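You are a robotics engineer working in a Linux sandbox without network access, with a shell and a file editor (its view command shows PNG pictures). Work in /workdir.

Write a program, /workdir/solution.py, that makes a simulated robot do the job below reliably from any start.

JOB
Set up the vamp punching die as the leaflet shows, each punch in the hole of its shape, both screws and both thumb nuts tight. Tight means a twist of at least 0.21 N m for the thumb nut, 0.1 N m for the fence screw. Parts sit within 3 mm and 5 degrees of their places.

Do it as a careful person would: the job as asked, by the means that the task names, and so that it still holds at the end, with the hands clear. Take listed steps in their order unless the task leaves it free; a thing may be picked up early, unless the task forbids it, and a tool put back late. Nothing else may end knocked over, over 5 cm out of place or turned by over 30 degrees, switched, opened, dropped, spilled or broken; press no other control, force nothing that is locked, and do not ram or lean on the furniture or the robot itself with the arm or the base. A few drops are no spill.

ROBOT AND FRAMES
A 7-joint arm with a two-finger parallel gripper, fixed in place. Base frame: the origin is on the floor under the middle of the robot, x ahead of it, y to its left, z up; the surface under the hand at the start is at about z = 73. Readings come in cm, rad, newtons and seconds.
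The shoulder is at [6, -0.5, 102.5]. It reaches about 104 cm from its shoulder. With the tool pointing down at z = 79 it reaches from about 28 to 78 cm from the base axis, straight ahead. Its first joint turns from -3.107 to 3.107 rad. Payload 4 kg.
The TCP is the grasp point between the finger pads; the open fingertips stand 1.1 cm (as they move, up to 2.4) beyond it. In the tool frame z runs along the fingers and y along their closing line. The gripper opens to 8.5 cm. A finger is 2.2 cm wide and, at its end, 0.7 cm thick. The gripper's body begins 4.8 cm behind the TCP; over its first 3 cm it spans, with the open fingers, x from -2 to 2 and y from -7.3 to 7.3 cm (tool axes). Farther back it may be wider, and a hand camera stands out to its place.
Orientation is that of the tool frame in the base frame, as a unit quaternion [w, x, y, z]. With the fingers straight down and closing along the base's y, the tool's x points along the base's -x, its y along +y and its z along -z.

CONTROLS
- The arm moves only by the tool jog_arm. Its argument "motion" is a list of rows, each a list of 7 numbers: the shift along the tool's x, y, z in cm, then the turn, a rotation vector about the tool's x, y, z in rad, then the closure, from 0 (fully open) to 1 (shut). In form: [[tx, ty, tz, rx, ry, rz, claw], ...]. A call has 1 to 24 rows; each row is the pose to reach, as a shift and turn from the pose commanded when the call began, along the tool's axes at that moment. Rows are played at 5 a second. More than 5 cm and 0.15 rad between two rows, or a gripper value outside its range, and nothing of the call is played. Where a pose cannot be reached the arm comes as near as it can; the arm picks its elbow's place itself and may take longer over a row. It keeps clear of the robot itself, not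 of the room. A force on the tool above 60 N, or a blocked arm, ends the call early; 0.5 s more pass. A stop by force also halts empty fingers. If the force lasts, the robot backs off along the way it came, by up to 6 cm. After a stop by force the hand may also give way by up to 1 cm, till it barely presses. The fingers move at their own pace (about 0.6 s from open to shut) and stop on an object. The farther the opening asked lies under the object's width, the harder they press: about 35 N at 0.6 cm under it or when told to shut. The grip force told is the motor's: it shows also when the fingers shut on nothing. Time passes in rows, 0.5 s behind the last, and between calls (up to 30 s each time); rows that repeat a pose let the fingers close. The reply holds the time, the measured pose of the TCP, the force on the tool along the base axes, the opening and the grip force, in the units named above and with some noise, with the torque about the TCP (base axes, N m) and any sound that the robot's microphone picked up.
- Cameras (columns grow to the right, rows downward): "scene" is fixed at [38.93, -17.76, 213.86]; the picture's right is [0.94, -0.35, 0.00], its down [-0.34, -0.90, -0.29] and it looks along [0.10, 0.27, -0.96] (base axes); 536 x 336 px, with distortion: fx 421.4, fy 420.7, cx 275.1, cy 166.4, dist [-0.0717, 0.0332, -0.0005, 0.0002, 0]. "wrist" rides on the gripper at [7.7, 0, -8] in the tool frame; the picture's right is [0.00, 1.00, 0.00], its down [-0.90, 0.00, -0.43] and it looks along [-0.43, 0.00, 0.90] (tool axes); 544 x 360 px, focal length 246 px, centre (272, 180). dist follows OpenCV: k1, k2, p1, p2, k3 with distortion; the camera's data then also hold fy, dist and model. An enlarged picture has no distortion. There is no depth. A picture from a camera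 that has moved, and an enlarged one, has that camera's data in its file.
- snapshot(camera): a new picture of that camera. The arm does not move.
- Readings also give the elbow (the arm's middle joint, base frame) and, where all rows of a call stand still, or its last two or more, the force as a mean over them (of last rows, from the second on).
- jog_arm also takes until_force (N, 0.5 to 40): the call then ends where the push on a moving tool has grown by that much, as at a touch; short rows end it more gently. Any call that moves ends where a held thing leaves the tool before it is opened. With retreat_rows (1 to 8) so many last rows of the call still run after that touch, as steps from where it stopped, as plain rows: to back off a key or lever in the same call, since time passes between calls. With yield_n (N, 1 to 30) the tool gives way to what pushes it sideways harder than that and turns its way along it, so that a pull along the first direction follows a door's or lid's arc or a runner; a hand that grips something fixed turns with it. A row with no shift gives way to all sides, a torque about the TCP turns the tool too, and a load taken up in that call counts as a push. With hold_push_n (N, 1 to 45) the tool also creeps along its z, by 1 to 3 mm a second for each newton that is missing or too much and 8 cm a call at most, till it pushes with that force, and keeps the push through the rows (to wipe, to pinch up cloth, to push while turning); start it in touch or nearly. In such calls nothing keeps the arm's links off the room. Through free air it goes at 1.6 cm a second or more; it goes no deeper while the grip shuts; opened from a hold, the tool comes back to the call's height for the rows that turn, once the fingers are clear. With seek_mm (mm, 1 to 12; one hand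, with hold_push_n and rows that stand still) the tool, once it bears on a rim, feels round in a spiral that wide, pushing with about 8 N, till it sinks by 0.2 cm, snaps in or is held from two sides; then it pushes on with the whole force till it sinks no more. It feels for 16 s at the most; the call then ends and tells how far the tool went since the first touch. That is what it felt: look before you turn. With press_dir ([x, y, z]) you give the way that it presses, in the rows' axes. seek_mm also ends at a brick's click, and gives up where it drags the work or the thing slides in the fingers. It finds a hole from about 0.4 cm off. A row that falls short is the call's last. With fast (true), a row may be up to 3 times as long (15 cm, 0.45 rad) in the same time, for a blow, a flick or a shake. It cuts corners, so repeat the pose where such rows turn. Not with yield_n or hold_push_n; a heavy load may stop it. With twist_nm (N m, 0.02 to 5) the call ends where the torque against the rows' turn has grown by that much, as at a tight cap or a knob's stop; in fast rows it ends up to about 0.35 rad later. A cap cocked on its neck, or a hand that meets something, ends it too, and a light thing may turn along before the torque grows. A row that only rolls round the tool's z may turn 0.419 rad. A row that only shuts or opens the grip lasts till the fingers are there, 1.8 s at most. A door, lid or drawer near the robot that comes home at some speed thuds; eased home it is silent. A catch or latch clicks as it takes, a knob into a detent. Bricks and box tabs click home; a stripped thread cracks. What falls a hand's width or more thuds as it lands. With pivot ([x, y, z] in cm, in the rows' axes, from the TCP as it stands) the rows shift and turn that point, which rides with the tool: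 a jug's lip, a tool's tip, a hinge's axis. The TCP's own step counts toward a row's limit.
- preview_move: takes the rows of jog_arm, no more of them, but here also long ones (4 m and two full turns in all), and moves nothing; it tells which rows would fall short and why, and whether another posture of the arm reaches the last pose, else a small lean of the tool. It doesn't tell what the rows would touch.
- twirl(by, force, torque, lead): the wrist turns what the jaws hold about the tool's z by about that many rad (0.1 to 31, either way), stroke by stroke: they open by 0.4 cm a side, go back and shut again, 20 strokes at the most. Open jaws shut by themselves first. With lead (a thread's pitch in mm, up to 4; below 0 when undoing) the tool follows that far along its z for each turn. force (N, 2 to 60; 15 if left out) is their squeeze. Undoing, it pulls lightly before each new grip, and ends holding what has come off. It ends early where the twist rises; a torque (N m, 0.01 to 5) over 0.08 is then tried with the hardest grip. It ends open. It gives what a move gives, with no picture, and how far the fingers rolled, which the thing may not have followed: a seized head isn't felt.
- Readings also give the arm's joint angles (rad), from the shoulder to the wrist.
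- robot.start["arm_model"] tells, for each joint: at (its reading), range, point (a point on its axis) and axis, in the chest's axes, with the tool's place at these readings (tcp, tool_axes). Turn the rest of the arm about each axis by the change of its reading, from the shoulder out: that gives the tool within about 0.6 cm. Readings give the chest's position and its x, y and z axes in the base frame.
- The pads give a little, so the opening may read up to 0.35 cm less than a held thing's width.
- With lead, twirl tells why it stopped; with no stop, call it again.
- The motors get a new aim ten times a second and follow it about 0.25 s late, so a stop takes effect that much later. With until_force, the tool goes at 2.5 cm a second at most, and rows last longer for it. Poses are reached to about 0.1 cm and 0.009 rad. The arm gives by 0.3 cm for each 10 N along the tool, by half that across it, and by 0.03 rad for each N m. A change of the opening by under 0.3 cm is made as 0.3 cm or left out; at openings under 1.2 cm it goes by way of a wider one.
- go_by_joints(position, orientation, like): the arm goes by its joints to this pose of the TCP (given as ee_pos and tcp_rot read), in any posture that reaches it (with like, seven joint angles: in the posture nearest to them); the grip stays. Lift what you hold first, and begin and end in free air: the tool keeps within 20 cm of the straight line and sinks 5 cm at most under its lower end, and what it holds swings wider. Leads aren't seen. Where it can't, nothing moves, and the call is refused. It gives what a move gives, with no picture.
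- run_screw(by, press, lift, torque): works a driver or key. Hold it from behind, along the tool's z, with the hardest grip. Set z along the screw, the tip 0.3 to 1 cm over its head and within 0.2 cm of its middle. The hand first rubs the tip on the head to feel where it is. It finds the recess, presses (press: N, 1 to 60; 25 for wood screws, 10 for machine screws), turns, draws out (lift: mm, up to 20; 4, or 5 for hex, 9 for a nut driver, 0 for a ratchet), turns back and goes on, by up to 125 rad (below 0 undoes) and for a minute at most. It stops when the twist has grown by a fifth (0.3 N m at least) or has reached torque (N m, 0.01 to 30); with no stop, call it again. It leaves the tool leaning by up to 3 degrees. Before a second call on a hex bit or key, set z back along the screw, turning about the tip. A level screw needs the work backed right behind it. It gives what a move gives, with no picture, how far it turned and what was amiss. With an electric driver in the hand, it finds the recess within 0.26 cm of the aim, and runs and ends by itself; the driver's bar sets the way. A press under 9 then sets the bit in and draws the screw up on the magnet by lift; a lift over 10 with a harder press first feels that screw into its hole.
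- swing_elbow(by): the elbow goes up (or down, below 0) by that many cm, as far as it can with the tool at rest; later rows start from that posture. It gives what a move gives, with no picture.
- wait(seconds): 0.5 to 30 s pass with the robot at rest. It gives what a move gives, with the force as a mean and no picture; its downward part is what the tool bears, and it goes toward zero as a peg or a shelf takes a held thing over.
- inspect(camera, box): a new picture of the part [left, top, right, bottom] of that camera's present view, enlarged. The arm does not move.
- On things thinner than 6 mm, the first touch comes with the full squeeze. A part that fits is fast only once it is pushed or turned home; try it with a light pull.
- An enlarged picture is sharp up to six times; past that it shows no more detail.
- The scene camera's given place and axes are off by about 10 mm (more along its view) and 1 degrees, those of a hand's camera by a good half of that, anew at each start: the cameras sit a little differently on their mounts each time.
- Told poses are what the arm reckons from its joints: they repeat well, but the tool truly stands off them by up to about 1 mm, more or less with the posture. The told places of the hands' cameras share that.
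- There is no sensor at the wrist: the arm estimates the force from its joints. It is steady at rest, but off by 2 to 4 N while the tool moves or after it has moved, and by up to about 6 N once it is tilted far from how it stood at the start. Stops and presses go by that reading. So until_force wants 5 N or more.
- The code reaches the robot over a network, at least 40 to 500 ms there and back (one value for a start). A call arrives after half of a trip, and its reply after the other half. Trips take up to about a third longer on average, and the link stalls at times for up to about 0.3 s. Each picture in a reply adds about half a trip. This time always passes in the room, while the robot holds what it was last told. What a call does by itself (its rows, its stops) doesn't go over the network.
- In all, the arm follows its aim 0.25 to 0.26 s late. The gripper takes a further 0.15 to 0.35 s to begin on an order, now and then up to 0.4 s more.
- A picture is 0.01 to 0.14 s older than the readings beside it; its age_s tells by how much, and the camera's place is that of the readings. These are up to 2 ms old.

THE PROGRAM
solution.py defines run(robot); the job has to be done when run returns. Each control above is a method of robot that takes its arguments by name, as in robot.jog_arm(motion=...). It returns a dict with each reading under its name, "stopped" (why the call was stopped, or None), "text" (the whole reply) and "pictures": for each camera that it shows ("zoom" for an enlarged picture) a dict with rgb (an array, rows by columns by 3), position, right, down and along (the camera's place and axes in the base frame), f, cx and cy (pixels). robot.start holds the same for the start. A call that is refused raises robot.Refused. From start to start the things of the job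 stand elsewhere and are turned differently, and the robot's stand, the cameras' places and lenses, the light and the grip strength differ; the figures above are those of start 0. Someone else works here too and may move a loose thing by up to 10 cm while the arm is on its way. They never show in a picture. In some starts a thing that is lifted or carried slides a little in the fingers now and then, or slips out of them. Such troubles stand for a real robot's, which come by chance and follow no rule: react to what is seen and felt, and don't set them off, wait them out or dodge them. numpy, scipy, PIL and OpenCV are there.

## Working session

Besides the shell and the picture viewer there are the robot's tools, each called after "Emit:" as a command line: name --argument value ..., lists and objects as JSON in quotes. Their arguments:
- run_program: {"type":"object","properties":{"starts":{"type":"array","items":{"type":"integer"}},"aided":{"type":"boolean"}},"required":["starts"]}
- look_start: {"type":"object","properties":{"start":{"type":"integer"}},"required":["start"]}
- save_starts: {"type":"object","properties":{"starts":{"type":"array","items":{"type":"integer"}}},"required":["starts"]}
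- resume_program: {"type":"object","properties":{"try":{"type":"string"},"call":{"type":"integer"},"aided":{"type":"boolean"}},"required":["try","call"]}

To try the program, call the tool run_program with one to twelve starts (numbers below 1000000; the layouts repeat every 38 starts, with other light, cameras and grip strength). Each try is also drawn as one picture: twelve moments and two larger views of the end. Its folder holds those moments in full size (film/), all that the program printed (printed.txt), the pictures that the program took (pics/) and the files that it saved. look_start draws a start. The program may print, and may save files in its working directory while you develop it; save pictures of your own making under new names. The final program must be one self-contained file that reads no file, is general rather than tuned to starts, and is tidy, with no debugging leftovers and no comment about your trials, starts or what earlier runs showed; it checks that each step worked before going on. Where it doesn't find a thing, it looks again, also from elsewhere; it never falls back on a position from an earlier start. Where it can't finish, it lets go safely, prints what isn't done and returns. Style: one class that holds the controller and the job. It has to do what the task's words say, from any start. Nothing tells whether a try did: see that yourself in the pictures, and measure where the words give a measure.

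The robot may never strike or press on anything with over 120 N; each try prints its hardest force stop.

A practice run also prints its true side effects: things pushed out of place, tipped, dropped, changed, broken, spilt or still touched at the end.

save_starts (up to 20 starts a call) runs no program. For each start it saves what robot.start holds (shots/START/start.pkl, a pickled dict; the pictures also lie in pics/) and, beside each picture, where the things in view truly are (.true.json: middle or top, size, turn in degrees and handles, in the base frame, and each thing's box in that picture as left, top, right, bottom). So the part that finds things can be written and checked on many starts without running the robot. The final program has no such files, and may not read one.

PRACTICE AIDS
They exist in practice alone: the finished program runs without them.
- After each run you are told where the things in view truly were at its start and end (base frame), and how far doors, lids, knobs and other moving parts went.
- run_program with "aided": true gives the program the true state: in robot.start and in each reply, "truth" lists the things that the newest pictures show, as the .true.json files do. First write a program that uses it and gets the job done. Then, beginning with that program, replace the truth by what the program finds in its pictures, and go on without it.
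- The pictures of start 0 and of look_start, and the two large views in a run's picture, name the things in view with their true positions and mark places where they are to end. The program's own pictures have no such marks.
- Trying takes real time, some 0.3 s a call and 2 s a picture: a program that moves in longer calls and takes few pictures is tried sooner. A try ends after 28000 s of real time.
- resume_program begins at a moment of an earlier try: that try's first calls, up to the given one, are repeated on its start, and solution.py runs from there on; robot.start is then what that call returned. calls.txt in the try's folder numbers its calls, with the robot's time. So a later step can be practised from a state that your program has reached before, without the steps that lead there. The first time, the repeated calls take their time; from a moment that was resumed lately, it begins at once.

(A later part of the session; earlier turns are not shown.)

Emit:
run_program --starts '[0]' --aided true

```text
start 0: the program crashed; ended at 4 s after 6 calls; force stops 0; side effects: none; picture: runs/005_start0/film.png
truly, at the start (base frame, cm): nylon pad middle [42.2, 53.8, 74.4], turned 147.0 degrees; brass fence middle [56.4, 12.9, 74.4], turned 123.0 degrees; guide plate middle [38.2, 46.0, 74.4], turned -45.0 degrees; strike plate middle [31.8, 39.6, 75.1], turned -45.0 degrees; round punch middle [83.1, 16.5, 75.7], turned -89.0 degrees; round punch middle [79.1, 24.0, 75.7], turned -36.0 degrees; diamond punch middle [87.0, 1.0, 75.7], turned 150.0 degrees; diamond punch middle [51.2, 7.1, 75.7], turned -129.0 degrees; slot punch middle [41.5, 22.4, 74.5], turned -148.0 degrees; slot punch middle [87.6, 6.3, 74.5], turned -98.0 degrees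; large punch middle [63.2, -0.6, 75.7], turned 4.0 degrees; rubber spring middle [70.3, 29.4, 75.1], turned 19.0 degrees; bronze bush middle [47.4, 2.4, 73.9], turned 140.0 degrees; rubber spring middle [68.3, 11.7, 75.1], turned 59.0 degrees; bronze bush middle [68.7, 0.7, 74.6], turned -70.0 degrees; thumb nut middle [67.8, 34.5, 74.7], turned 22.0 degrees
truly, at the end (base frame, cm): nylon pad middle [42.2, 53.8, 74.4], turned 147.0 degrees; brass fence middle [56.4, 12.9, 74.4], turned 123.0 degrees; guide plate middle [38.2, 46.0, 74.4], turned -45.0 degrees; strike plate middle [31.8, 39.6, 75.1], turned -45.0 degrees; diamond punch middle [87.0, 1.0, 75.7], turned 150.0 degrees; slot punch middle [87.6, 6.3, 74.5], turned -98.0 degrees; large punch middle [63.2, -0.6, 75.7], turned 4.0 degrees; rubber spring middle [70.3, 29.4, 75.1], turned 19.0 degrees; bronze bush middle [47.4, 2.4, 73.9], turned 140.0 degrees; rubber spring middle [68.3, 11.7, 75.1], turned 59.0 degrees; bronze bush middle [68.7, 0.7, 74.6], turned -70.0 degrees; thumb nut middle [67.8, 34.5, 74.7], turned 22.0 degrees; thumb nut middle [65.1, 4.8, 74.7], turned 30.0 degrees; die leaflet middle [79.4, 49.9, 86.3], turned -50.0 degrees; die base middle [56.2, 28.6, 78.2], turned -45.0 degrees; die job board middle [53.4, 25.8, 74.0], turned -45.0 degrees
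Traceback (most recent call last):
  File "solution.py", line 20, in run
    r=robot.go_by_joints(position=list(p),orientation=q_of(R))
Refused: it found no way there; nothing moved
```

```bash
cd /workdir; cat > explib.py <<'EOF'
import numpy as np, cv2, json
from scipy.spatial.transform import Rotation as Rot
def R_of(q): return Rot.from_quat([q[1],q[2],q[3],q[0]]).as_matrix()
def q_of(R):
    x,y,z,w=Rot.from_matrix(R).as_quat(); return [w,x,y,z]
def down(yaw,pitch=0):
    return Rot.from_euler('z',yaw,degrees=True).as_matrix()@np.diag([-1.,1,-1])@Rot.from_euler('y',pitch,degrees=True).as_matrix()
class A:
    def __init__(s,robot):
        s.r=robot; s.claw=0; s.upd(robot.start)
    def upd(s,r):
        s.last=r
        if 'ee_pos' in r:
            s.p=np.array(r['ee_pos']); s.R=R_of(r['tcp_rot'])
        return r
    def move(s,p,R=None,claw=None,step=4.5,astep=0.14,**kw):
        if R is None: R=s.R
        if claw is not None: s.claw=claw
        while True:
            d=s.R.T@(np.array(p)-s.p); w=Rot.from_matrix(s.R.T@R).as_rotvec()
            n=max(1,int(np.ceil(max(np.linalg.norm(d)/step,np.linalg.norm(w)/astep))))
            rows=[list(d*i/n)+list(w*i/n)+[s.claw] for i in range(1,min(n,24)+1)]
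            r=s.upd(s.r.jog_arm(motion=rows,**kw))
            if n<=24 or r['stopped']: return r
EOF
cat explib.py > solution.py; cat >> solution.py <<'EOF'
def run(robot):
    a=A(robot)
    seen={}
    u=np.array([1,-1,0])/2**.5; v=np.array([1,1,0])/2**.5
    c=np.array([53.4,25.8,0])
    for x,y in [(-22,5),(-22,-10),(0,-12),(0,5),(22,5),(22,-10)]:
        R=down(45,15)
        cam=c+x*u+(y-4)*v+np.array([0,0,100.])
        p=cam-R@np.array([7.7,0,-8])
        r=a.move(p,R)
        print(p,r['text'],list(r.keys()),list(r['pictures'].keys()))
        r=robot.snapshot(camera='wrist')
        for t in r['truth']: seen[json.dumps({k:v for k,v in t.items() if k!='box'})]=1
    for s in sorted(seen): print(s)
EOF
```

```text
(no output)
```

Emit:
run_program --starts '[0]' --aided true

```text
start 0: the program ran to its end; ended at 11 s after 12 calls; force stops 0; side effects: none; picture: runs/006_start0/film.png
truly, at the start (base frame, cm): nylon pad middle [42.2, 53.8, 74.4], turned 147.0 degrees; brass fence middle [56.4, 12.9, 74.4], turned 123.0 degrees; guide plate middle [38.2, 46.0, 74.4], turned -45.0 degrees; strike plate middle [31.8, 39.6, 75.1], turned -45.0 degrees; round punch middle [83.1, 16.5, 75.7], turned -89.0 degrees; round punch middle [79.1, 24.0, 75.7], turned -36.0 degrees; diamond punch middle [87.0, 1.0, 75.7], turned 150.0 degrees; diamond punch middle [51.2, 7.1, 75.7], turned -129.0 degrees; slot punch middle [41.5, 22.4, 74.5], turned -148.0 degrees; slot punch middle [87.6, 6.3, 74.5], turned -98.0 degrees; large punch middle [63.2, -0.6, 75.7], turned 4.0 degrees; rubber spring middle [70.3, 29.4, 75.1], turned 19.0 degrees; bronze bush middle [47.4, 2.4, 73.9], turned 140.0 degrees; rubber spring middle [68.3, 11.7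, 75.1], turned 59.0 degrees; bronze bush middle [68.7, 0.7, 74.6], turned -70.0 degrees; thumb nut middle [67.8, 34.5, 74.7], turned 22.0 degrees
truly, at the end (base frame, cm): nylon pad middle [42.2, 53.8, 74.4], turned 147.0 degrees; brass fence middle [56.4, 12.9, 74.4], turned 123.0 degrees; guide plate middle [38.2, 46.0, 74.4], turned -45.0 degrees; strike plate middle [31.8, 39.6, 75.1], turned -45.0 degrees; round punch middle [83.1, 16.5, 75.7], turned -89.0 degrees; round punch middle [79.1, 24.0, 75.7], turned -36.0 degrees; diamond punch middle [87.0, 1.0, 75.7], turned 150.0 degrees; diamond punch middle [51.2, 7.1, 75.7], turned -129.0 degrees; slot punch middle [41.5, 22.4, 74.5], turned -148.0 degrees; slot punch middle [87.6, 6.3, 74.5], turned -98.0 degrees; large punch middle [63.2, -0.6, 75.7], turned 4.0 degrees; rubber spring middle [70.3, 29.4, 75.1], turned 19.0 degrees; bronze bush middle [47.4, 2.4, 73.9], turned 140.0 degrees; rubber spring middle [68.3, 11.7, 75.1], turned 59.0 degrees; bronze bush middle [68.7, 0.7, 74.6], turned -70.0 degrees; thumb nut middle [67.8, 34.5, 74.7], turned 22.0 degrees
"brass fence", "centre": [56.4, 12.9, 74.4], "size": [12.4, 1.8, 1.0], "yaw": 123.0, "tilt": 0, "foot_top_z": [73.9, 74.9]}
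{"name": "bronze bush", "centre": [47.4, 2.4, 73.9], "size": [1.9, 1.9, 1.4], "yaw": 140.0, "tilt": 90, "foot_top_z": [72.6, 75.1]}
{"name": "bronze bush", "centre": [68.7, 0.7, 74.6], "size": [1.9, 1.9, 1.4], "yaw": -70.0, "tilt": 0, "foot_top_z": [73.9, 75.3]}
{"name": "diamond punch", "centre": [51.2, 7.1, 75.7], "size": [1.2, 1.2, 3.7], "yaw": -129.0, "tilt": 0, "foot_top_z": [73.9, 77.6]}
{"name": "diamond punch", "centre": [87.0, 1.0, 75.7], "size": [1.2, 1.2, 3.7], "yaw": 150.0, "tilt": 0, "foot_top_z": [73.9, 77.6]}
{"name": "fence screw", "centre": [37.6, 24.2, 74.3], "size": [1.1, 1.1, 2.2], "yaw": -155.0, "tilt": 80, "foot_top_z": [73.5, 75.1]}
{"name": "fence screw", "centre": [42.0, 26.9, 74.3], "size": [1.1, 1.1, 2.2], "yaw": -89.0, "tilt": 80, "foot_top_z": [73.5, 75.1]}
{"name": "guide plate", "centre": [38.2, 46.0, 74.4], "size": [19.8, 5.6, 1.0], "yaw": -45.0, "tilt": 0, "foot_top_z": [73.9, 74.9]}
{"name": "large punch", "centre": [63.2, -0.6, 75.7], "size": [1.7, 1.7, 3.7], "yaw": 4.0, "tilt": 0, "foot_top_z": [73.9, 77.6]}
{"name": "nylon pad", "centre": [42.2, 53.8, 74.4], "size": [13.8, 4.6, 1.0], "yaw": 147.0, "tilt": 0, "foot_top_z": [73.9, 74.9]}
{"name": "round punch", "centre": [79.1, 24.0, 75.7], "size": [1.4, 1.4, 3.7], "yaw": -36.0, "tilt": 0, "foot_top_z": [73.9, 77.6]}
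{"name": "round punch", "centre": [83.1, 16.5, 75.7], "size": [1.4, 1.4, 3.7], "yaw": -89.0, "tilt": 0, "foot_top_z": [73.9, 77.6]}
{"name": "rubber spring", "centre": [68.3, 11.7, 75.1], "size": [2.4, 2.4, 2.4], "yaw": 59.0, "tilt": 0, "foot_top_z": [73.9, 76.3]}
{"name": "rubber spring", "centre": [70.3, 29.4, 75.1], "size": [2.4, 2.4, 2.4], "yaw": 19.0, "tilt": 0, "foot_top_z": [73.9, 76.3]}
{"name": "slot punch", "centre": [41.5, 22.4, 74.5], "size": [1.7, 1.2, 3.7], "yaw": -148.0, "tilt": 90, "foot_top_z": [73.9, 75.1]}
{"name": "slot punch", "centre": [87.6, 6.3, 74.5], "size": [1.7, 1.2, 3.7], "yaw": -98.0, "tilt": 90, "foot_top_z": [73.9, 75.1]}
{"name": "strike plate", "centre": [31.8, 39.6, 75.1], "size": [19.8, 4.4, 2.4], "yaw": -45.0, "tilt": 0, "foot_top_z": [73.9, 76.3]}
{"name": "thumb nut", "centre": [65.1, 4.8, 74.7], "size": [3.0, 3.0, 1.6], "yaw": 30.0, "tilt": 0, "foot_top_z": [73.9, 75.5]}
{"name": "thumb nut", "centre": [67.8, 34.5, 74.7], "size": [3.0, 3.0, 1.6], "yaw": 22.0, "tilt": 0, "foot_top_z": [73.9, 75.5]}
```

```bash
cd /workdir; cat runs/006_start0/printed.txt; ls runs/006_start0/pics; python3 -c "
import cv2,numpy as np,glob
f=sorted(glob.glob('runs/005_start0/pics/*zoom.png'))
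ims=[cv2.imread(x) for x in f]; print(ims[0].shape)
m=np.vstack([np.hstack(ims[r*2:r*2+2]) for r in range(2)])
cv2.imwrite('m0.png',cv2.resize(m[::-1,::-1],None,fx=1.5,fy=1.5,interpolation=cv2.INTER_CUBIC))
"
```

```text
[42.34585378 45.85855216 90.27968674] time_s: 2.2
ee_pos: [42.27, 45.92, 90.26]
tcp_rot: [-0.12, -0.381, 0.915, -0.053]
force: [0.7, -0.1, 2.0]
moment: [0.17, -0.02, 0.07]
grip_width: 8.51
finger_force: 0.0
joint angles: [0.705, 1.079, -0.656, 0.705, 0.492, 1.73, 2.813]
elbow: [34.48, 23.41, 122.7]
joints allow a turn about the tool's z of: [6.283, -0.349]
chest position: [0.01, 0.0, 102.48]
chest axes: [[1.0, 0.0, 0.0], [0.0, 1.0, 0.0001], [0.0, -0.0001, 1.0]] ['stopped', 'text', 'time_s', 'ee_pos', 'tcp_rot', 'force', 'moment', 'grip_width', 'finger_force', 'joint angles', 'elbow', "joints allow a turn about the tool's z of", 'chest position', 'chest axes', 'truth', 'pictures'] []
[31.73925207 35.25195044 90.27968674] time_s: 3.7
ee_pos: [31.75, 35.21, 90.29]
tcp_rot: [-0.119, -0.379, 0.916, -0.047]
force: [0.1, 1.0, 1.4]
moment: [-0.04, -0.18, 0.09]
grip_width: 8.51
finger_force: 0.0
joint angles: [0.487, 0.754, -0.754, 1.478, 0.403, 1.344, 2.632]
elbow: [31.5, 12.7, 133.41]
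joints allow a turn about the tool's z of: [6.283, -1.047]
chest position: [0.01, 0.01, 102.48]
chest axes: [[1.0, 0.0, 0.0], [0.0, 1.0, 0.0], [0.0, 0.0, 1.0]] ['stopped', 'text', 'time_s', 'ee_pos', 'tcp_rot', 'force', 'moment', 'grip_width', 'finger_force', 'joint angles', 'elbow', "joints allow a turn about the tool's z of", 'chest position', 'chest axes', 'truth', 'pictures'] []
[45.88138769 18.28138769 90.27968674] time_s: 5.4
ee_pos: [45.86, 18.23, 90.25]
tcp_rot: [-0.123, -0.377, 0.917, -0.048]
force: [-0.7, 0.4, 0.5]
moment: [0.02, -0.08, 0.1]
grip_width: 8.51
finger_force: 0.0
joint angles: [0.017, 0.792, -0.841, 1.47, 0.565, 1.419, 2.976]
elbow: [35.59, -0.21, 132.4]
joints allow a turn about the tool's z of: [6.283, -0.524]
chest position: [0.01, 0.01, 102.48]
chest axes: [[1.0, 0.0, 0.0], [0.0, 1.0, 0.0], [0.0, 0.0, 1.0]] ['stopped', 'text', 'time_s', 'ee_pos', 'tcp_rot', 'force', 'moment', 'grip_width', 'finger_force', 'joint angles', 'elbow', "joints allow a turn about the tool's z of", 'chest position', 'chest axes', 'truth', 'pictures'] []
[57.90220297 30.30220297 90.27968674] time_s: 7.3
ee_pos: [57.86, 30.35, 90.18]
tcp_rot: [-0.121, -0.38, 0.915, -0.052]
force: [0.4, 0.4, 0.7]
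moment: [0.11, 0.03, 0.02]
grip_width: 8.51
finger_force: 0.1
joint angles: [0.337, 1.222, -1.134, 0.586, 1.004, 1.901, 3.063]
elbow: [43.41, 12.1, 117.4]
joints allow a turn about the tool's z of: [6.283, 0.0]
chest position: [0.01, 0.01, 102.48]
chest axes: [[1.0, 0.0, 0.0], [0.0, 1.0, 0.0], [0.0, 0.0, 1.0]] ['stopped', 'text', 'time_s', 'ee_pos', 'tcp_rot', 'force', 'moment', 'grip_width', 'finger_force', 'joint angles', 'elbow', "joints allow a turn about the tool's z of", 'chest position', 'chest axes', 'truth', 'pictures'] []
[73.45855216 14.74585378 90.27968674] time_s: 9.0
ee_pos: [59.7, 28.39, 90.22]
tcp_rot: [-0.12, -0.381, 0.915, -0.053]
force: [0.1, 1.3, 0.3]
moment: [-0.1, -0.14, -0.08]
grip_width: 8.51
finger_force: 0.1
joint angles: [0.3, 1.342, -1.618, 0.545, 1.475, 2.053, 3.065]
elbow: [45.41, 10.99, 112.61]
out of reach, approached as far as the arm can: row 1 (row 1: joint 6, 7 at its end (1 is at the shoulder); short by 1.7 cm and 0.0 rad)
joints allow a turn about the tool's z of: [6.109, 0.0]
chest position: [0.01, 0.01, 102.48]
chest axes: [[1.0, 0.0, 0.0], [0.0, 1.0, 0.0], [0.0, 0.0, 1.0]] ['stopped', 'text', 'time_s', 'ee_pos', 'tcp_rot', 'force', 'moment', 'grip_width', 'finger_force', 'joint angles', 'elbow', 'out of reach, approached as far as the arm can', "joints allow a turn about the tool's z of", 'chest position', 'chest axes', 'truth', 'pictures'] []
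[62.85195044  4.13925207 90.27968674] time_s: 10.6
ee_pos: [61.28, 14.21, 90.12]
tcp_rot: [-0.114, -0.377, 0.918, -0.049]
force: [0.4, 2.0, 0.4]
moment: [-0.15, -0.11, 0.2]
grip_width: 8.51
finger_force: 0.0
joint angles: [-0.054, 1.347, -1.686, 0.887, 1.449, 2.047, 3.058]
elbow: [46.81, -3.5, 112.4]
out of reach, approached as far as the arm can: row 4 (row 4: joint 6, 7 at its end (1 is at the shoulder); short by 2.1 cm and 0.0 rad)
joints allow a turn about the tool's z of: [6.283, 0.0]
chest position: [0.01, 0.01, 102.48]
chest axes: [[1.0, -0.0001, 0.0], [0.0001, 1.0, 0.0], [0.0, 0.0, 1.0]] ['stopped', 'text', 'time_s', 'ee_pos', 'tcp_rot', 'force', 'moment', 'grip_width', 'finger_force', 'joint angles', 'elbow', 'out of reach, approached as far as the arm can', "joints allow a turn about the tool's z of", 'chest position', 'chest axes', 'truth', 'pictures'] []
{"name": "brass fence", "centre": [56.4, 12.9, 74.4], "size": [12.4, 1.8, 1.0], "yaw": 123.0, "tilt": 0, "foot_top_z": [73.9, 74.9]}
{"name": "bronze bush", "centre": [47.4, 2.4, 73.9], "size": [1.9, 1.9, 1.4], "yaw": 140.0, "tilt": 90, "foot_top_z": [72.6, 75.1]}
{"name": "bronze bush", "centre": [68.7, 0.7, 74.6], "size": [1.9, 1.9, 1.4], "yaw": -70.0, "tilt": 0, "foot_top_z": [73.9, 75.3]}
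{"name": "diamond punch", "centre": [51.2, 7.1, 75.7], "size": [1.2, 1.2, 3.7], "yaw": -129.0, "tilt": 0, "foot_top_z": [73.9, 77.6]}
{"name": "diamond punch", "centre": [87.0, 1.0, 75.7], "size": [1.2, 1.2, 3.7], "yaw": 150.0, "tilt": 0, "foot_top_z": [73.9, 77.6]}
{"name": "fence screw", "centre": [37.6, 24.2, 74.3], "size": [1.1, 1.1, 2.2], "yaw": -155.0, "tilt": 80, "foot_top_z": [73.5, 75.1]}
{"name": "fence screw", "centre": [42.0, 26.9, 74.3], "size": [1.1, 1.1, 2.2], "yaw": -89.0, "tilt": 80, "foot_top_z": [73.5, 75.1]}
{"name": "guide plate", "centre": [38.2, 46.0, 74.4], "size": [19.8, 5.6, 1.0], "yaw": -45.0, "tilt": 0, "foot_top_z": [73.9, 74.9]}
{"name": "large punch", "centre": [63.2, -0.6, 75.7], "size": [1.7, 1.7, 3.7], "yaw": 4.0, "tilt": 0, "foot_top_z": [73.9, 77.6]}
{"name": "nylon pad", "centre": [42.2, 53.8, 74.4], "size": [13.8, 4.6, 1.0], "yaw": 147.0, "tilt": 0, "foot_top_z": [73.9, 74.9]}
{"name": "round punch", "centre": [79.1, 24.0, 75.7], "size": [1.4, 1.4, 3.7], "yaw": -36.0, "tilt": 0, "foot_top_z": [73.9, 77.6]}
{"name": "round punch", "centre": [83.1, 16.5, 75.7], "size": [1.4, 1.4, 3.7], "yaw": -89.0, "tilt": 0, "foot_top_z": [73.9, 77.6]}
{"name": "rubber spring", "centre": [68.3, 11.7, 75.1], "size": [2.4, 2.4, 2.4], "yaw": 59.0, "tilt": 0, "foot_top_z": [73.9, 76.3]}
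{"name": "rubber spring", "centre": [70.3, 29.4, 75.1], "size": [2.4, 2.4, 2.4], "yaw": 19.0, "tilt": 0, "foot_top_z": [73.9, 76.3]}
{"name": "slot punch", "centre": [41.5, 22.4, 74.5], "size": [1.7, 1.2, 3.7], "yaw": -148.0, "tilt": 90, "foot_top_z": [73.9, 75.1]}
{"name": "slot punch", "centre": [87.6, 6.3, 74.5], "size": [1.7, 1.2, 3.7], "yaw": -98.0, "tilt": 90, "foot_top_z": [73.9, 75.1]}
{"name": "strike plate", "centre": [31.8, 39.6, 75.1], "size": [19.8, 4.4, 2.4], "yaw": -45.0, "tilt": 0, "foot_top_z": [73.9, 76.3]}
{"name": "thumb nut", "centre": [65.1, 4.8, 74.7], "size": [3.0, 3.0, 1.6], "yaw": 30.0, "tilt": 0, "foot_top_z": [73.9, 75.5]}
{"name": "thumb nut", "centre": [67.8, 34.5, 74.7], "size": [3.0, 3.0, 1.6], "yaw": 22.0, "tilt": 0, "foot_top_z": [73.9, 75.5]}
000_scene.json
000_scene.png
000_wrist.json
000_wrist.png
002_wrist.json
002_wrist.png
004_wrist.json
004_wrist.png
007_wrist.json
007_wrist.png
009_wrist.json
009_wrist.png
011_wrist.json
011_wrist.png
014_wrist.json
014_wrist.png
(360, 544, 3)
```

View /workdir/m0.png

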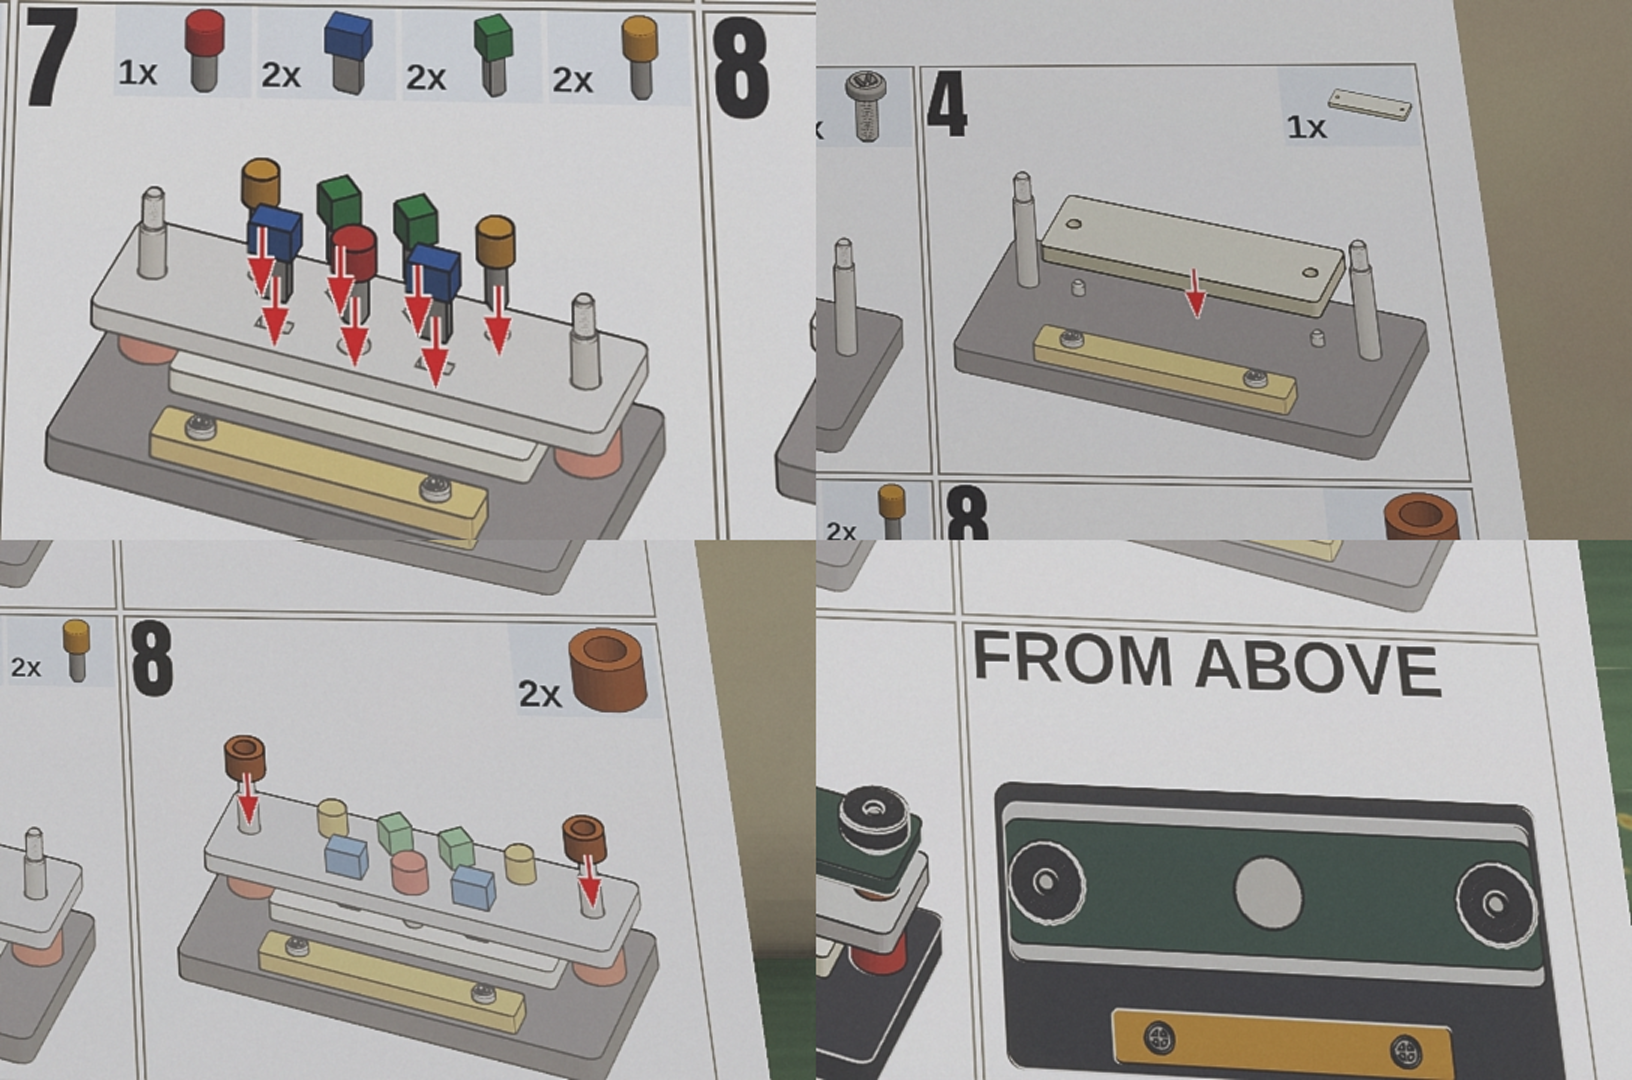

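```bash
cd /workdir; python3 -c "
import cv2,numpy as np,glob
f=sorted(glob.glob('runs/006_start0/pics/*wrist.png'))[1:]
ims=[cv2.imread(x)[::-1,::-1] for x in f]; print(ims[0].shape)
m=np.vstack([np.hstack(ims[r*3:r*3+3]) for r in range(2)])
cv2.imwrite('m0.png',m)
"
python3 - <<'EOF'
import json,glob,collections,numpy as np
for i in range(20):
    th={}
    for f in glob.glob(f'/workdir/shots/{i}/pics/*.true.json'):
        for t in json.load(open(f))['things']:
            th[(t['name'],tuple(t['centre']))]=t
    print('---',i)
    print('; '.join(f"{t['name']} {t['centre']} y{t['yaw']:.0f} t{t['tilt']}" for t in sorted(th.values(),key=lambda t:t['name']) if t['tilt']!=0 or t['name'] in('die base','guide plate','die job board') or t['name'] not in ['nylon pad','brass fence','strike plate','round punch','diamond punch','slot punch','large punch','rubber spring','bronze bush','thumb nut']))
EOF
```

```text
(360, 544, 3)
--- 0
bronze bush [47.4, 2.4, 73.9] y140 t90; guide plate [38.2, 46.0, 74.4] y-45 t0; slot punch [41.5, 22.4, 74.5] y-148 t90; slot punch [87.6, 6.3, 74.5] y-98 t90
--- 1
guide plate [38.2, 46.0, 74.4] y-45 t0; slot punch [40.5, 23.3, 74.5] y-47 t90; slot punch [67.7, -1.3, 74.5] y167 t90
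--- 2
guide plate [31.1, 46.0, 74.4] y-45 t0; round punch [37.0, 8.0, 74.4] y-109 t73; slot punch [78.3, 5.9, 74.5] y-43 t90
--- 3
guide plate [31.1, 60.1, 74.4] y-45 t0; slot punch [60.6, 42.6, 74.5] y25 t90; slot punch [67.3, 19.1, 74.5] y11 t90
--- 4
guide plate [38.2, 38.9, 74.4] y-45 t0; slot punch [60.0, 29.3, 74.5] y32 t90; slot punch [86.4, -1.2, 74.5] y-162 t90
--- 5
guide plate [27.6, 56.6, 74.4] y-45 t0; slot punch [57.1, 25.2, 74.5] y-45 t90; slot punch [71.4, 8.2, 74.5] y-75 t90
--- 6
fence screw [34.1, 27.9, 74.3] y-97 t80; guide plate [31.1, 46.0, 74.4] y-45 t0; slot punch [52.8, 41.8, 74.5] y-146 t90; slot punch [71.9, -3.5, 74.5] y-48 t90
--- 7
guide plate [34.7, 42.4, 74.4] y-45 t0; slot punch [56.4, 33.9, 74.5] y8 t90; slot punch [70.8, -11.8, 74.5] y-120 t90
--- 8
guide plate [49.5, 0.5, 74.4] y-90 t0; slot punch [49.7, -36.9, 74.5] y17 t90; slot punch [45.6, -54.9, 74.5] y-179 t90
--- 9
bronze bush [32.2, 10.5, 73.9] y140 t90; guide plate [27.6, 49.5, 74.4] y-45 t0; slot punch [56.9, 33.4, 74.5] y45 t90; slot punch [68.5, 6.8, 74.5] y10 t90
--- 10
guide plate [31.1, 60.1, 74.4] y-45 t0; slot punch [49.2, 55.1, 74.5] y3 t90; slot punch [75.9, 16.2, 74.5] y79 t90
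--- 11
guide plate [34.6, 56.6, 74.4] y-45 t0; slot punch [57.9, 54.1, 75.3] y124 t68; slot punch [72.1, 4.2, 74.5] y73 t90
--- 12
guide plate [34.7, 56.6, 74.4] y-45 t0; slot punch [57.6, 17.9, 74.5] y-61 t90; slot punch [71.2, 4.3, 74.5] y30 t90
--- 13
fence screw [34.3, -23.5, 74.3] y112 t80; guide plate [49.5, 15.5, 74.4] y-90 t0; slot punch [35.6, -20.5, 74.5] y15 t90; slot punch [56.2, -47.8, 74.5] y166 t90
--- 14
guide plate [38.2, 46.0, 74.4] y-45 t0; slot punch [42.9, 21.2, 74.5] y-96 t90; slot punch [75.0, 1.6, 74.5] y-64 t90
--- 15
guide plate [49.5, 5.5, 74.4] y-90 t0; slot punch [61.9, -11.3, 74.5] y69 t90; slot punch [43.1, -48.1, 74.5] y-5 t90
--- 16
guide plate [49.5, 5.5, 74.4] y-90 t0; slot punch [59.3, -28.9, 74.5] y-10 t90; slot punch [39.4, -58.7, 74.5] y-139 t90
--- 17
guide plate [49.5, 5.5, 74.4] y-90 t0; slot punch [59.5, -31.7, 74.5] y-44 t90; slot punch [42.6, -47.8, 74.5] y-17 t90
--- 18
guide plate [20.5, 56.6, 74.4] y-45 t0; slot punch [46.5, 42.4, 74.5] y55 t90; slot punch [61.0, 6.0, 74.5] y-29 t90
--- 19
bronze bush [25.5, -21.2, 74.1] y111 t35; guide plate [49.5, 10.5, 74.4] y-90 t0; slot punch [63.0, -27.2, 74.5] y-11 t90; slot punch [47.5, -49.8, 74.5] y-103 t90
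```

View /workdir/m0.png

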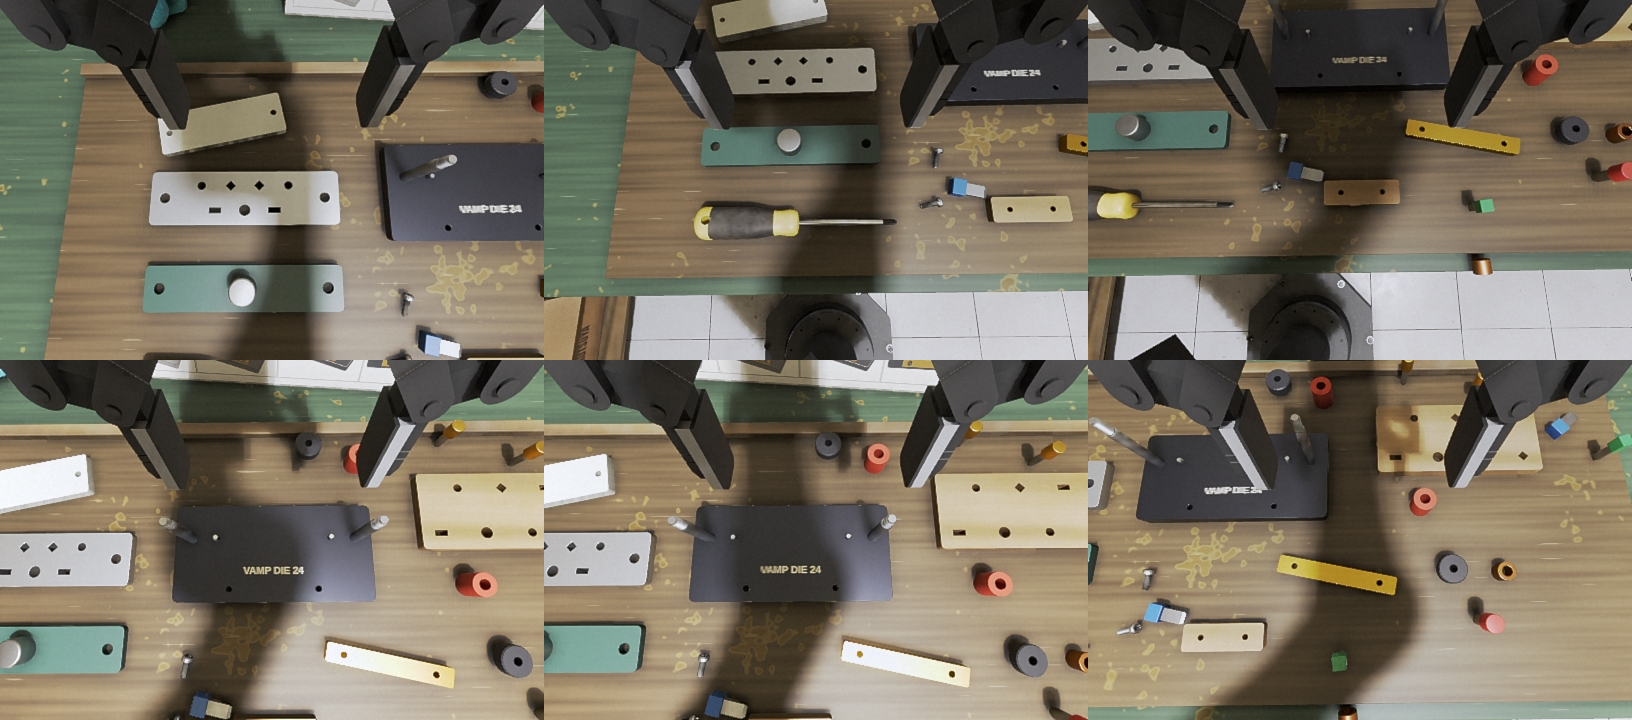

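```bash
cd /workdir; python3 -c "
import pickle,cv2,numpy as np
ims=[]
for i in [2,8,9,11,13,15,16,17,19]:
    s=pickle.load(open(f'shots/{i}/start.pkl','rb'))
    ims.append(s['pictures']['wrist']['rgb'][:,:,::-1])
    if i in (16,17): ims[-1]=cv2.resize(s['pictures']['scene']['rgb'][:,:,::-1],(544,360))
cv2.imwrite(f'm1.png',np.vstack([np.hstack(ims[r*3:r*3+3]) for r in range(3)]))
"
```

```text
(no output)
```

View /workdir/m1.png

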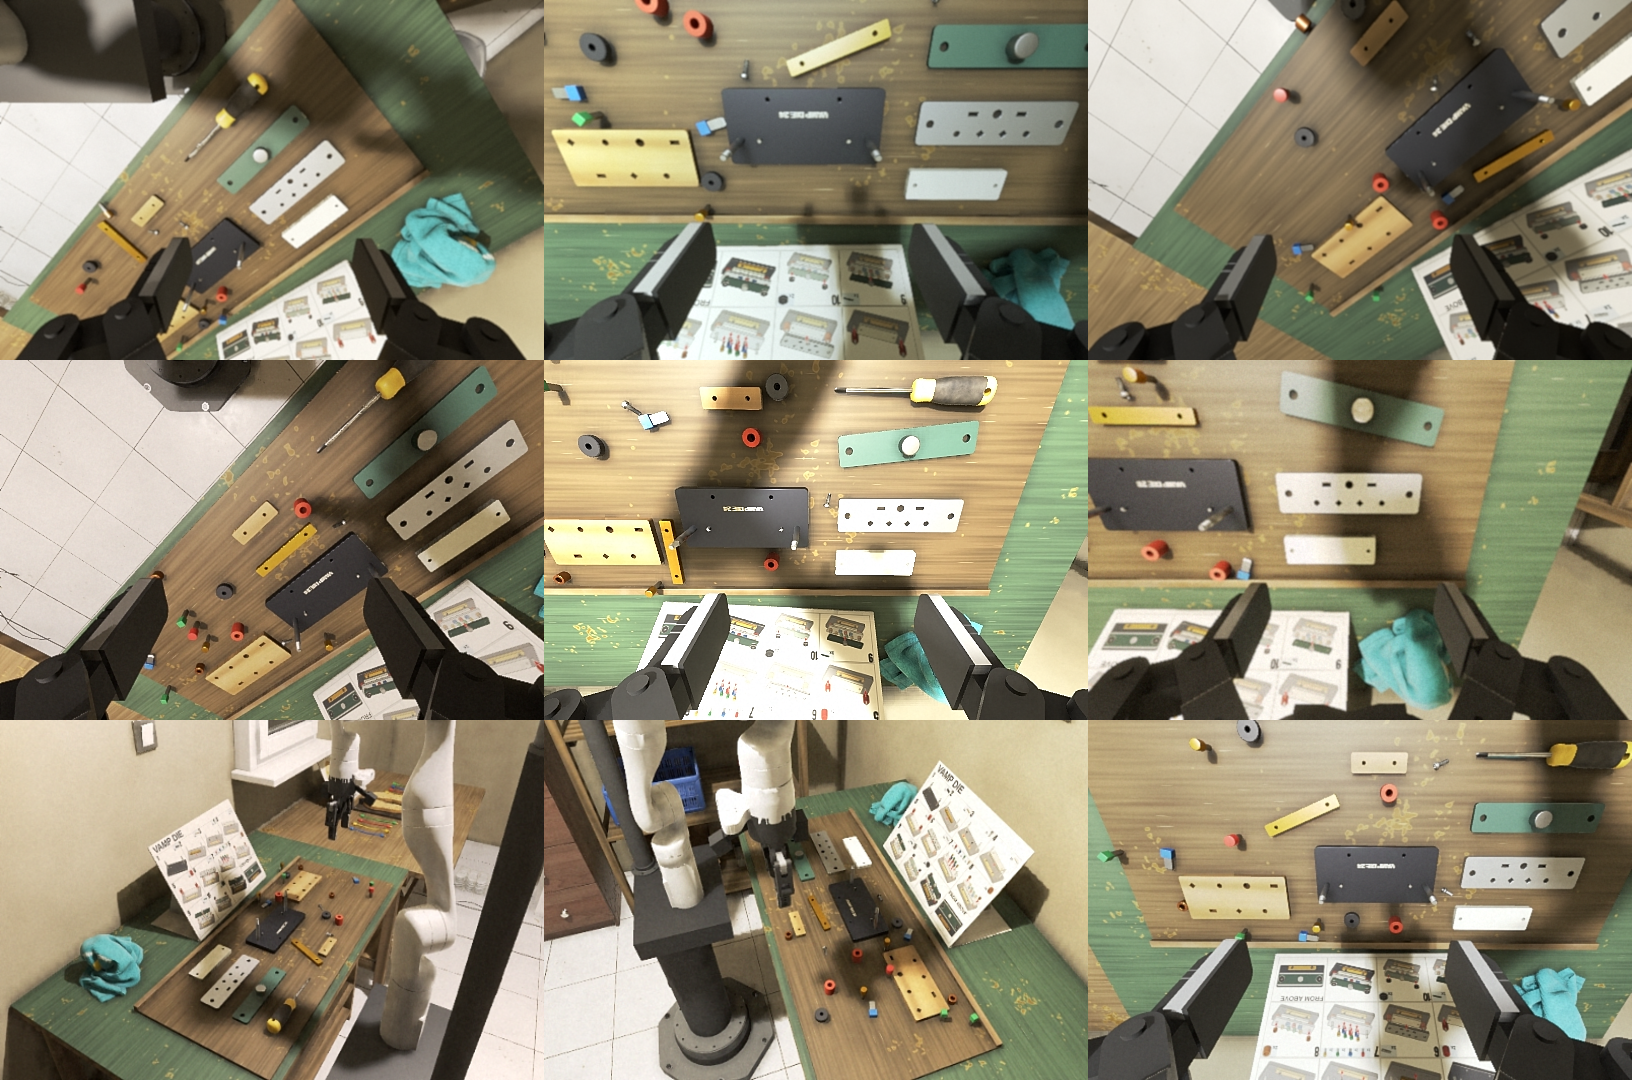

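```bash
mkdir -p /workdir/dev; cd /workdir
cat > dev/kin.py <<'EOF'
import numpy as np, pickle
from scipy.spatial.transform import Rotation as Rot
def fk(m,q):
    R=np.eye(3); t=np.zeros(3)
    for a,p,d in zip(m['axis'],m['point'],np.array(q)-m['at']):
        Ri=Rot.from_rotvec(np.array(a)/np.linalg.norm(a)*d).as_matrix(); p=np.array(p)
        t=t+R@(p-Ri@p); R=R@Ri
    return R@np.array(m['tcp'])+t, R@np.array(m['tool_axes']).T
def zero(m):
    R=np.eye(3); t=np.zeros(3); out=[]
    for a,p,d in zip(m['axis'],m['point'],-np.array(m['at'])):
        out.append((R@p+t,R@a))
        Ri=Rot.from_rotvec(np.array(a)/np.linalg.norm(a)*d).as_matrix(); p=np.array(p)
        t=t+R@(p-Ri@p); R=R@Ri
    return out
if __name__=='__main__':
    np.set_printoptions(precision=3,suppress=True)
    for i in (0,13):
        m=pickle.load(open(f'/workdir/shots/{i}/start.pkl','rb'))['arm_model']
        for p,a in zero(m): print(p,a)
        print(fk(m,np.zeros(7)))
EOF
python3 dev/kin.py
```

```text
[  6.     0.   -12.84] [0. 0. 1.]
[ 5.999 -0.54  -0.   ] [0. 1. 0.]
[ 5.999 -1.176 21.041] [ 0. -0. -1.]
[ 5.998 -0.542 42.077] [-0.  1.  0.]
[ 6.002  0.104 62.923] [-0.  0. -1.]
[ 5.997  0.117 73.518] [ 0.  1. -0.]
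[ 6.002  0.129 90.268] [-0.  0. -1.]
(array([  6.001,   0.12 , 104.468]), array([[-1., -0.,  0.],
       [ 0., -1., -0.],
       [ 0., -0.,  1.]]))
[  6.     0.   -12.84] [0. 0. 1.]
[ 6.001 -0.536  0.   ] [0. 1. 0.]
[ 6.005 -1.174 21.041] [ 0.  0. -1.]
[ 6.005 -0.544 42.075] [0. 1. 0.]
[ 5.999  0.088 62.915] [ 0.  0. -1.]
[ 6.     0.11  73.513] [-0.  1.  0.]
[ 6.005  0.127 90.253] [ 0.  0. -1.]
(array([  6.01 ,   0.121, 104.463]), array([[-1.,  0., -0.],
       [-0., -1., -0.],
       [-0., -0.,  1.]]))
```

```bash
cd /workdir; cat > dev/explib.py <<'EOF'
import numpy as np, cv2, json, pickle
from scipy.spatial.transform import Rotation as Rot
np.set_printoptions(precision=3,suppress=True,linewidth=160)
def R_of(q): return Rot.from_quat([q[1],q[2],q[3],q[0]]).as_matrix()
def q_of(R):
    x,y,z,w=Rot.from_matrix(R).as_quat(); return [w,x,y,z]
def Rz(a): c,s=np.cos(a),np.sin(a); return np.array([[c,-s,0],[s,c,0],[0,0,1.]])
def Ry(a): c,s=np.cos(a),np.sin(a); return np.array([[c,0,s],[0,1,0],[-s,0,c]])
def down(yaw,pitch=0):
    return Rz(np.radians(yaw))@np.diag([-1.,1,-1])@Ry(np.radians(pitch))
def wrap(a): return (a+np.pi)%(2*np.pi)-np.pi
def ik(p,R):
    W=np.array(p)-30.95*R[:,2]-[6,0,102.5]; a,b=42.08,31.44; d=np.linalg.norm(W)
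    if d>a+b: return None
    q4=np.arccos((d*d-a*a-b*b)/(2*a*b)); q1=np.arctan2(W[1],W[0])
    q2=np.arccos(W[2]/d)-np.arctan2(b*np.sin(q4),a+b*np.cos(q4))
    M=(Rz(q1)@Ry(q2+q4)).T@R@np.diag([-1,-1,1.])
    q6=np.arccos(M[2,2]); q5=-np.arctan2(M[1,2],M[0,2]); q7=-np.arctan2(M[2,1],-M[2,0])
    if abs(q5)>2: q5=wrap(q5+np.pi); q6=-q6; q7=wrap(q7+np.pi)
    return np.array([q1,q2,0,q4,q5,q6,q7])
class A:
    def __init__(s,robot):
        s.r=robot; s.claw=0; s.upd(robot.start); s.log=[]
    def upd(s,r):
        s.last=r
        if 'ee_pos' in r:
            s.p=np.array(r['ee_pos']); s.R=R_of(r['tcp_rot'])
        return r
    def move(s,p,R=None,claw=None,step=4.5,astep=0.14,hold=0,**kw):
        if R is None: R=s.R
        if claw is not None: s.claw=claw
        while True:
            d=s.R.T@(np.array(p)-s.p); w=Rot.from_matrix(s.R.T@R).as_rotvec()
            n=max(1,int(np.ceil(max(np.linalg.norm(d)/step,np.linalg.norm(w)/astep))))
            rows=[list(d*i/n)+list(w*i/n)+[s.claw] for i in range(1,min(n,24)+1)]
            rows=(rows+[rows[-1]]*hold)[:24]
            r=s.upd(s.r.jog_arm(motion=rows,**kw))
            if n<=24 or r['stopped']: return r
    def go(s,p,R):
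        return s.upd(s.r.go_by_joints(position=list(p),orientation=q_of(R),like=list(ik(p,R))))
    def err(s,p,R): return np.r_[s.p-p, Rot.from_matrix(s.R@R.T).as_rotvec()]
    def snap(s,box=None):
        r=s.r.snapshot(camera='wrist') if box is None else s.r.inspect(camera='wrist',box=box)
        s.upd(r); pic=list(r['pictures'].values())[0]
        pic=dict(pic,ee=s.p.copy(),R=s.R.copy(),w=s.last.get('grip_width'),q=s.last.get('joint angles'),box=box); s.log.append(pic); return pic
    def save(s): pickle.dump(s.log,open('log.pkl','wb'))
EOF
cat dev/explib.py > solution.py; cat >> solution.py <<'EOF'
def run(robot):
    a=A(robot)
    p=np.array([48,20,96.]);R=down(200)
    print(ik(p,R))
    r=a.go(p,R); print(r['text']); print(a.err(p,R))
    for k in range(2):
        a.upd(robot.wait(seconds=0.5)); print('wait',a.err(p,R))
    for k in range(3):
        a.move(p,R); print('fix',a.err(p,R))
    rng=np.random.default_rng(0)
    for k in range(5):
        p2=p+rng.normal(size=3)*[5,5,1]
        a.move(p2,R); print('mv',a.err(p2,R))
        a.upd(robot.wait(seconds=0.5)); print(' wait',a.err(p2,R))
        a.move(p2,R); print(' fix',a.err(p2,R))
        a.move(p2,R); print(' fix',a.err(p2,R))
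    for k in range(6):
        p2=p2+[0.02,0,0]; a.upd(robot.jog_arm(motion=[list(a.R.T@[0.02,0,0])+[0,0,0,0]])); print('tiny',a.err(p2,R))
    for yaw,pit,pp in [(200,0,p),(140,0,p),(80,0,p),(200,0,None),(260,0,p),(320,0,p),(200,0,None),(200,-20,p+[4,0,-2]),(200,25,p+[-6,0,-4]),(140,20,p+[0,3,-6])]:
        a.move(p if pp is None else pp,down(yaw,pit),hold=2)
        if pp is not None: a.snap(); print(a.last['joint angles'])
    a.move(p,R)
    for c in (0.25,0.5,0.75,0.9,1):
        r=a.move(p,R,claw=c,hold=4); print(c,r['grip_width'],r['finger_force'],r['time_s']); a.snap()
    a.snap([227,210,317,270])
    print(a.last['text'])
    a.save()
EOF
```

```text
(no output)
```

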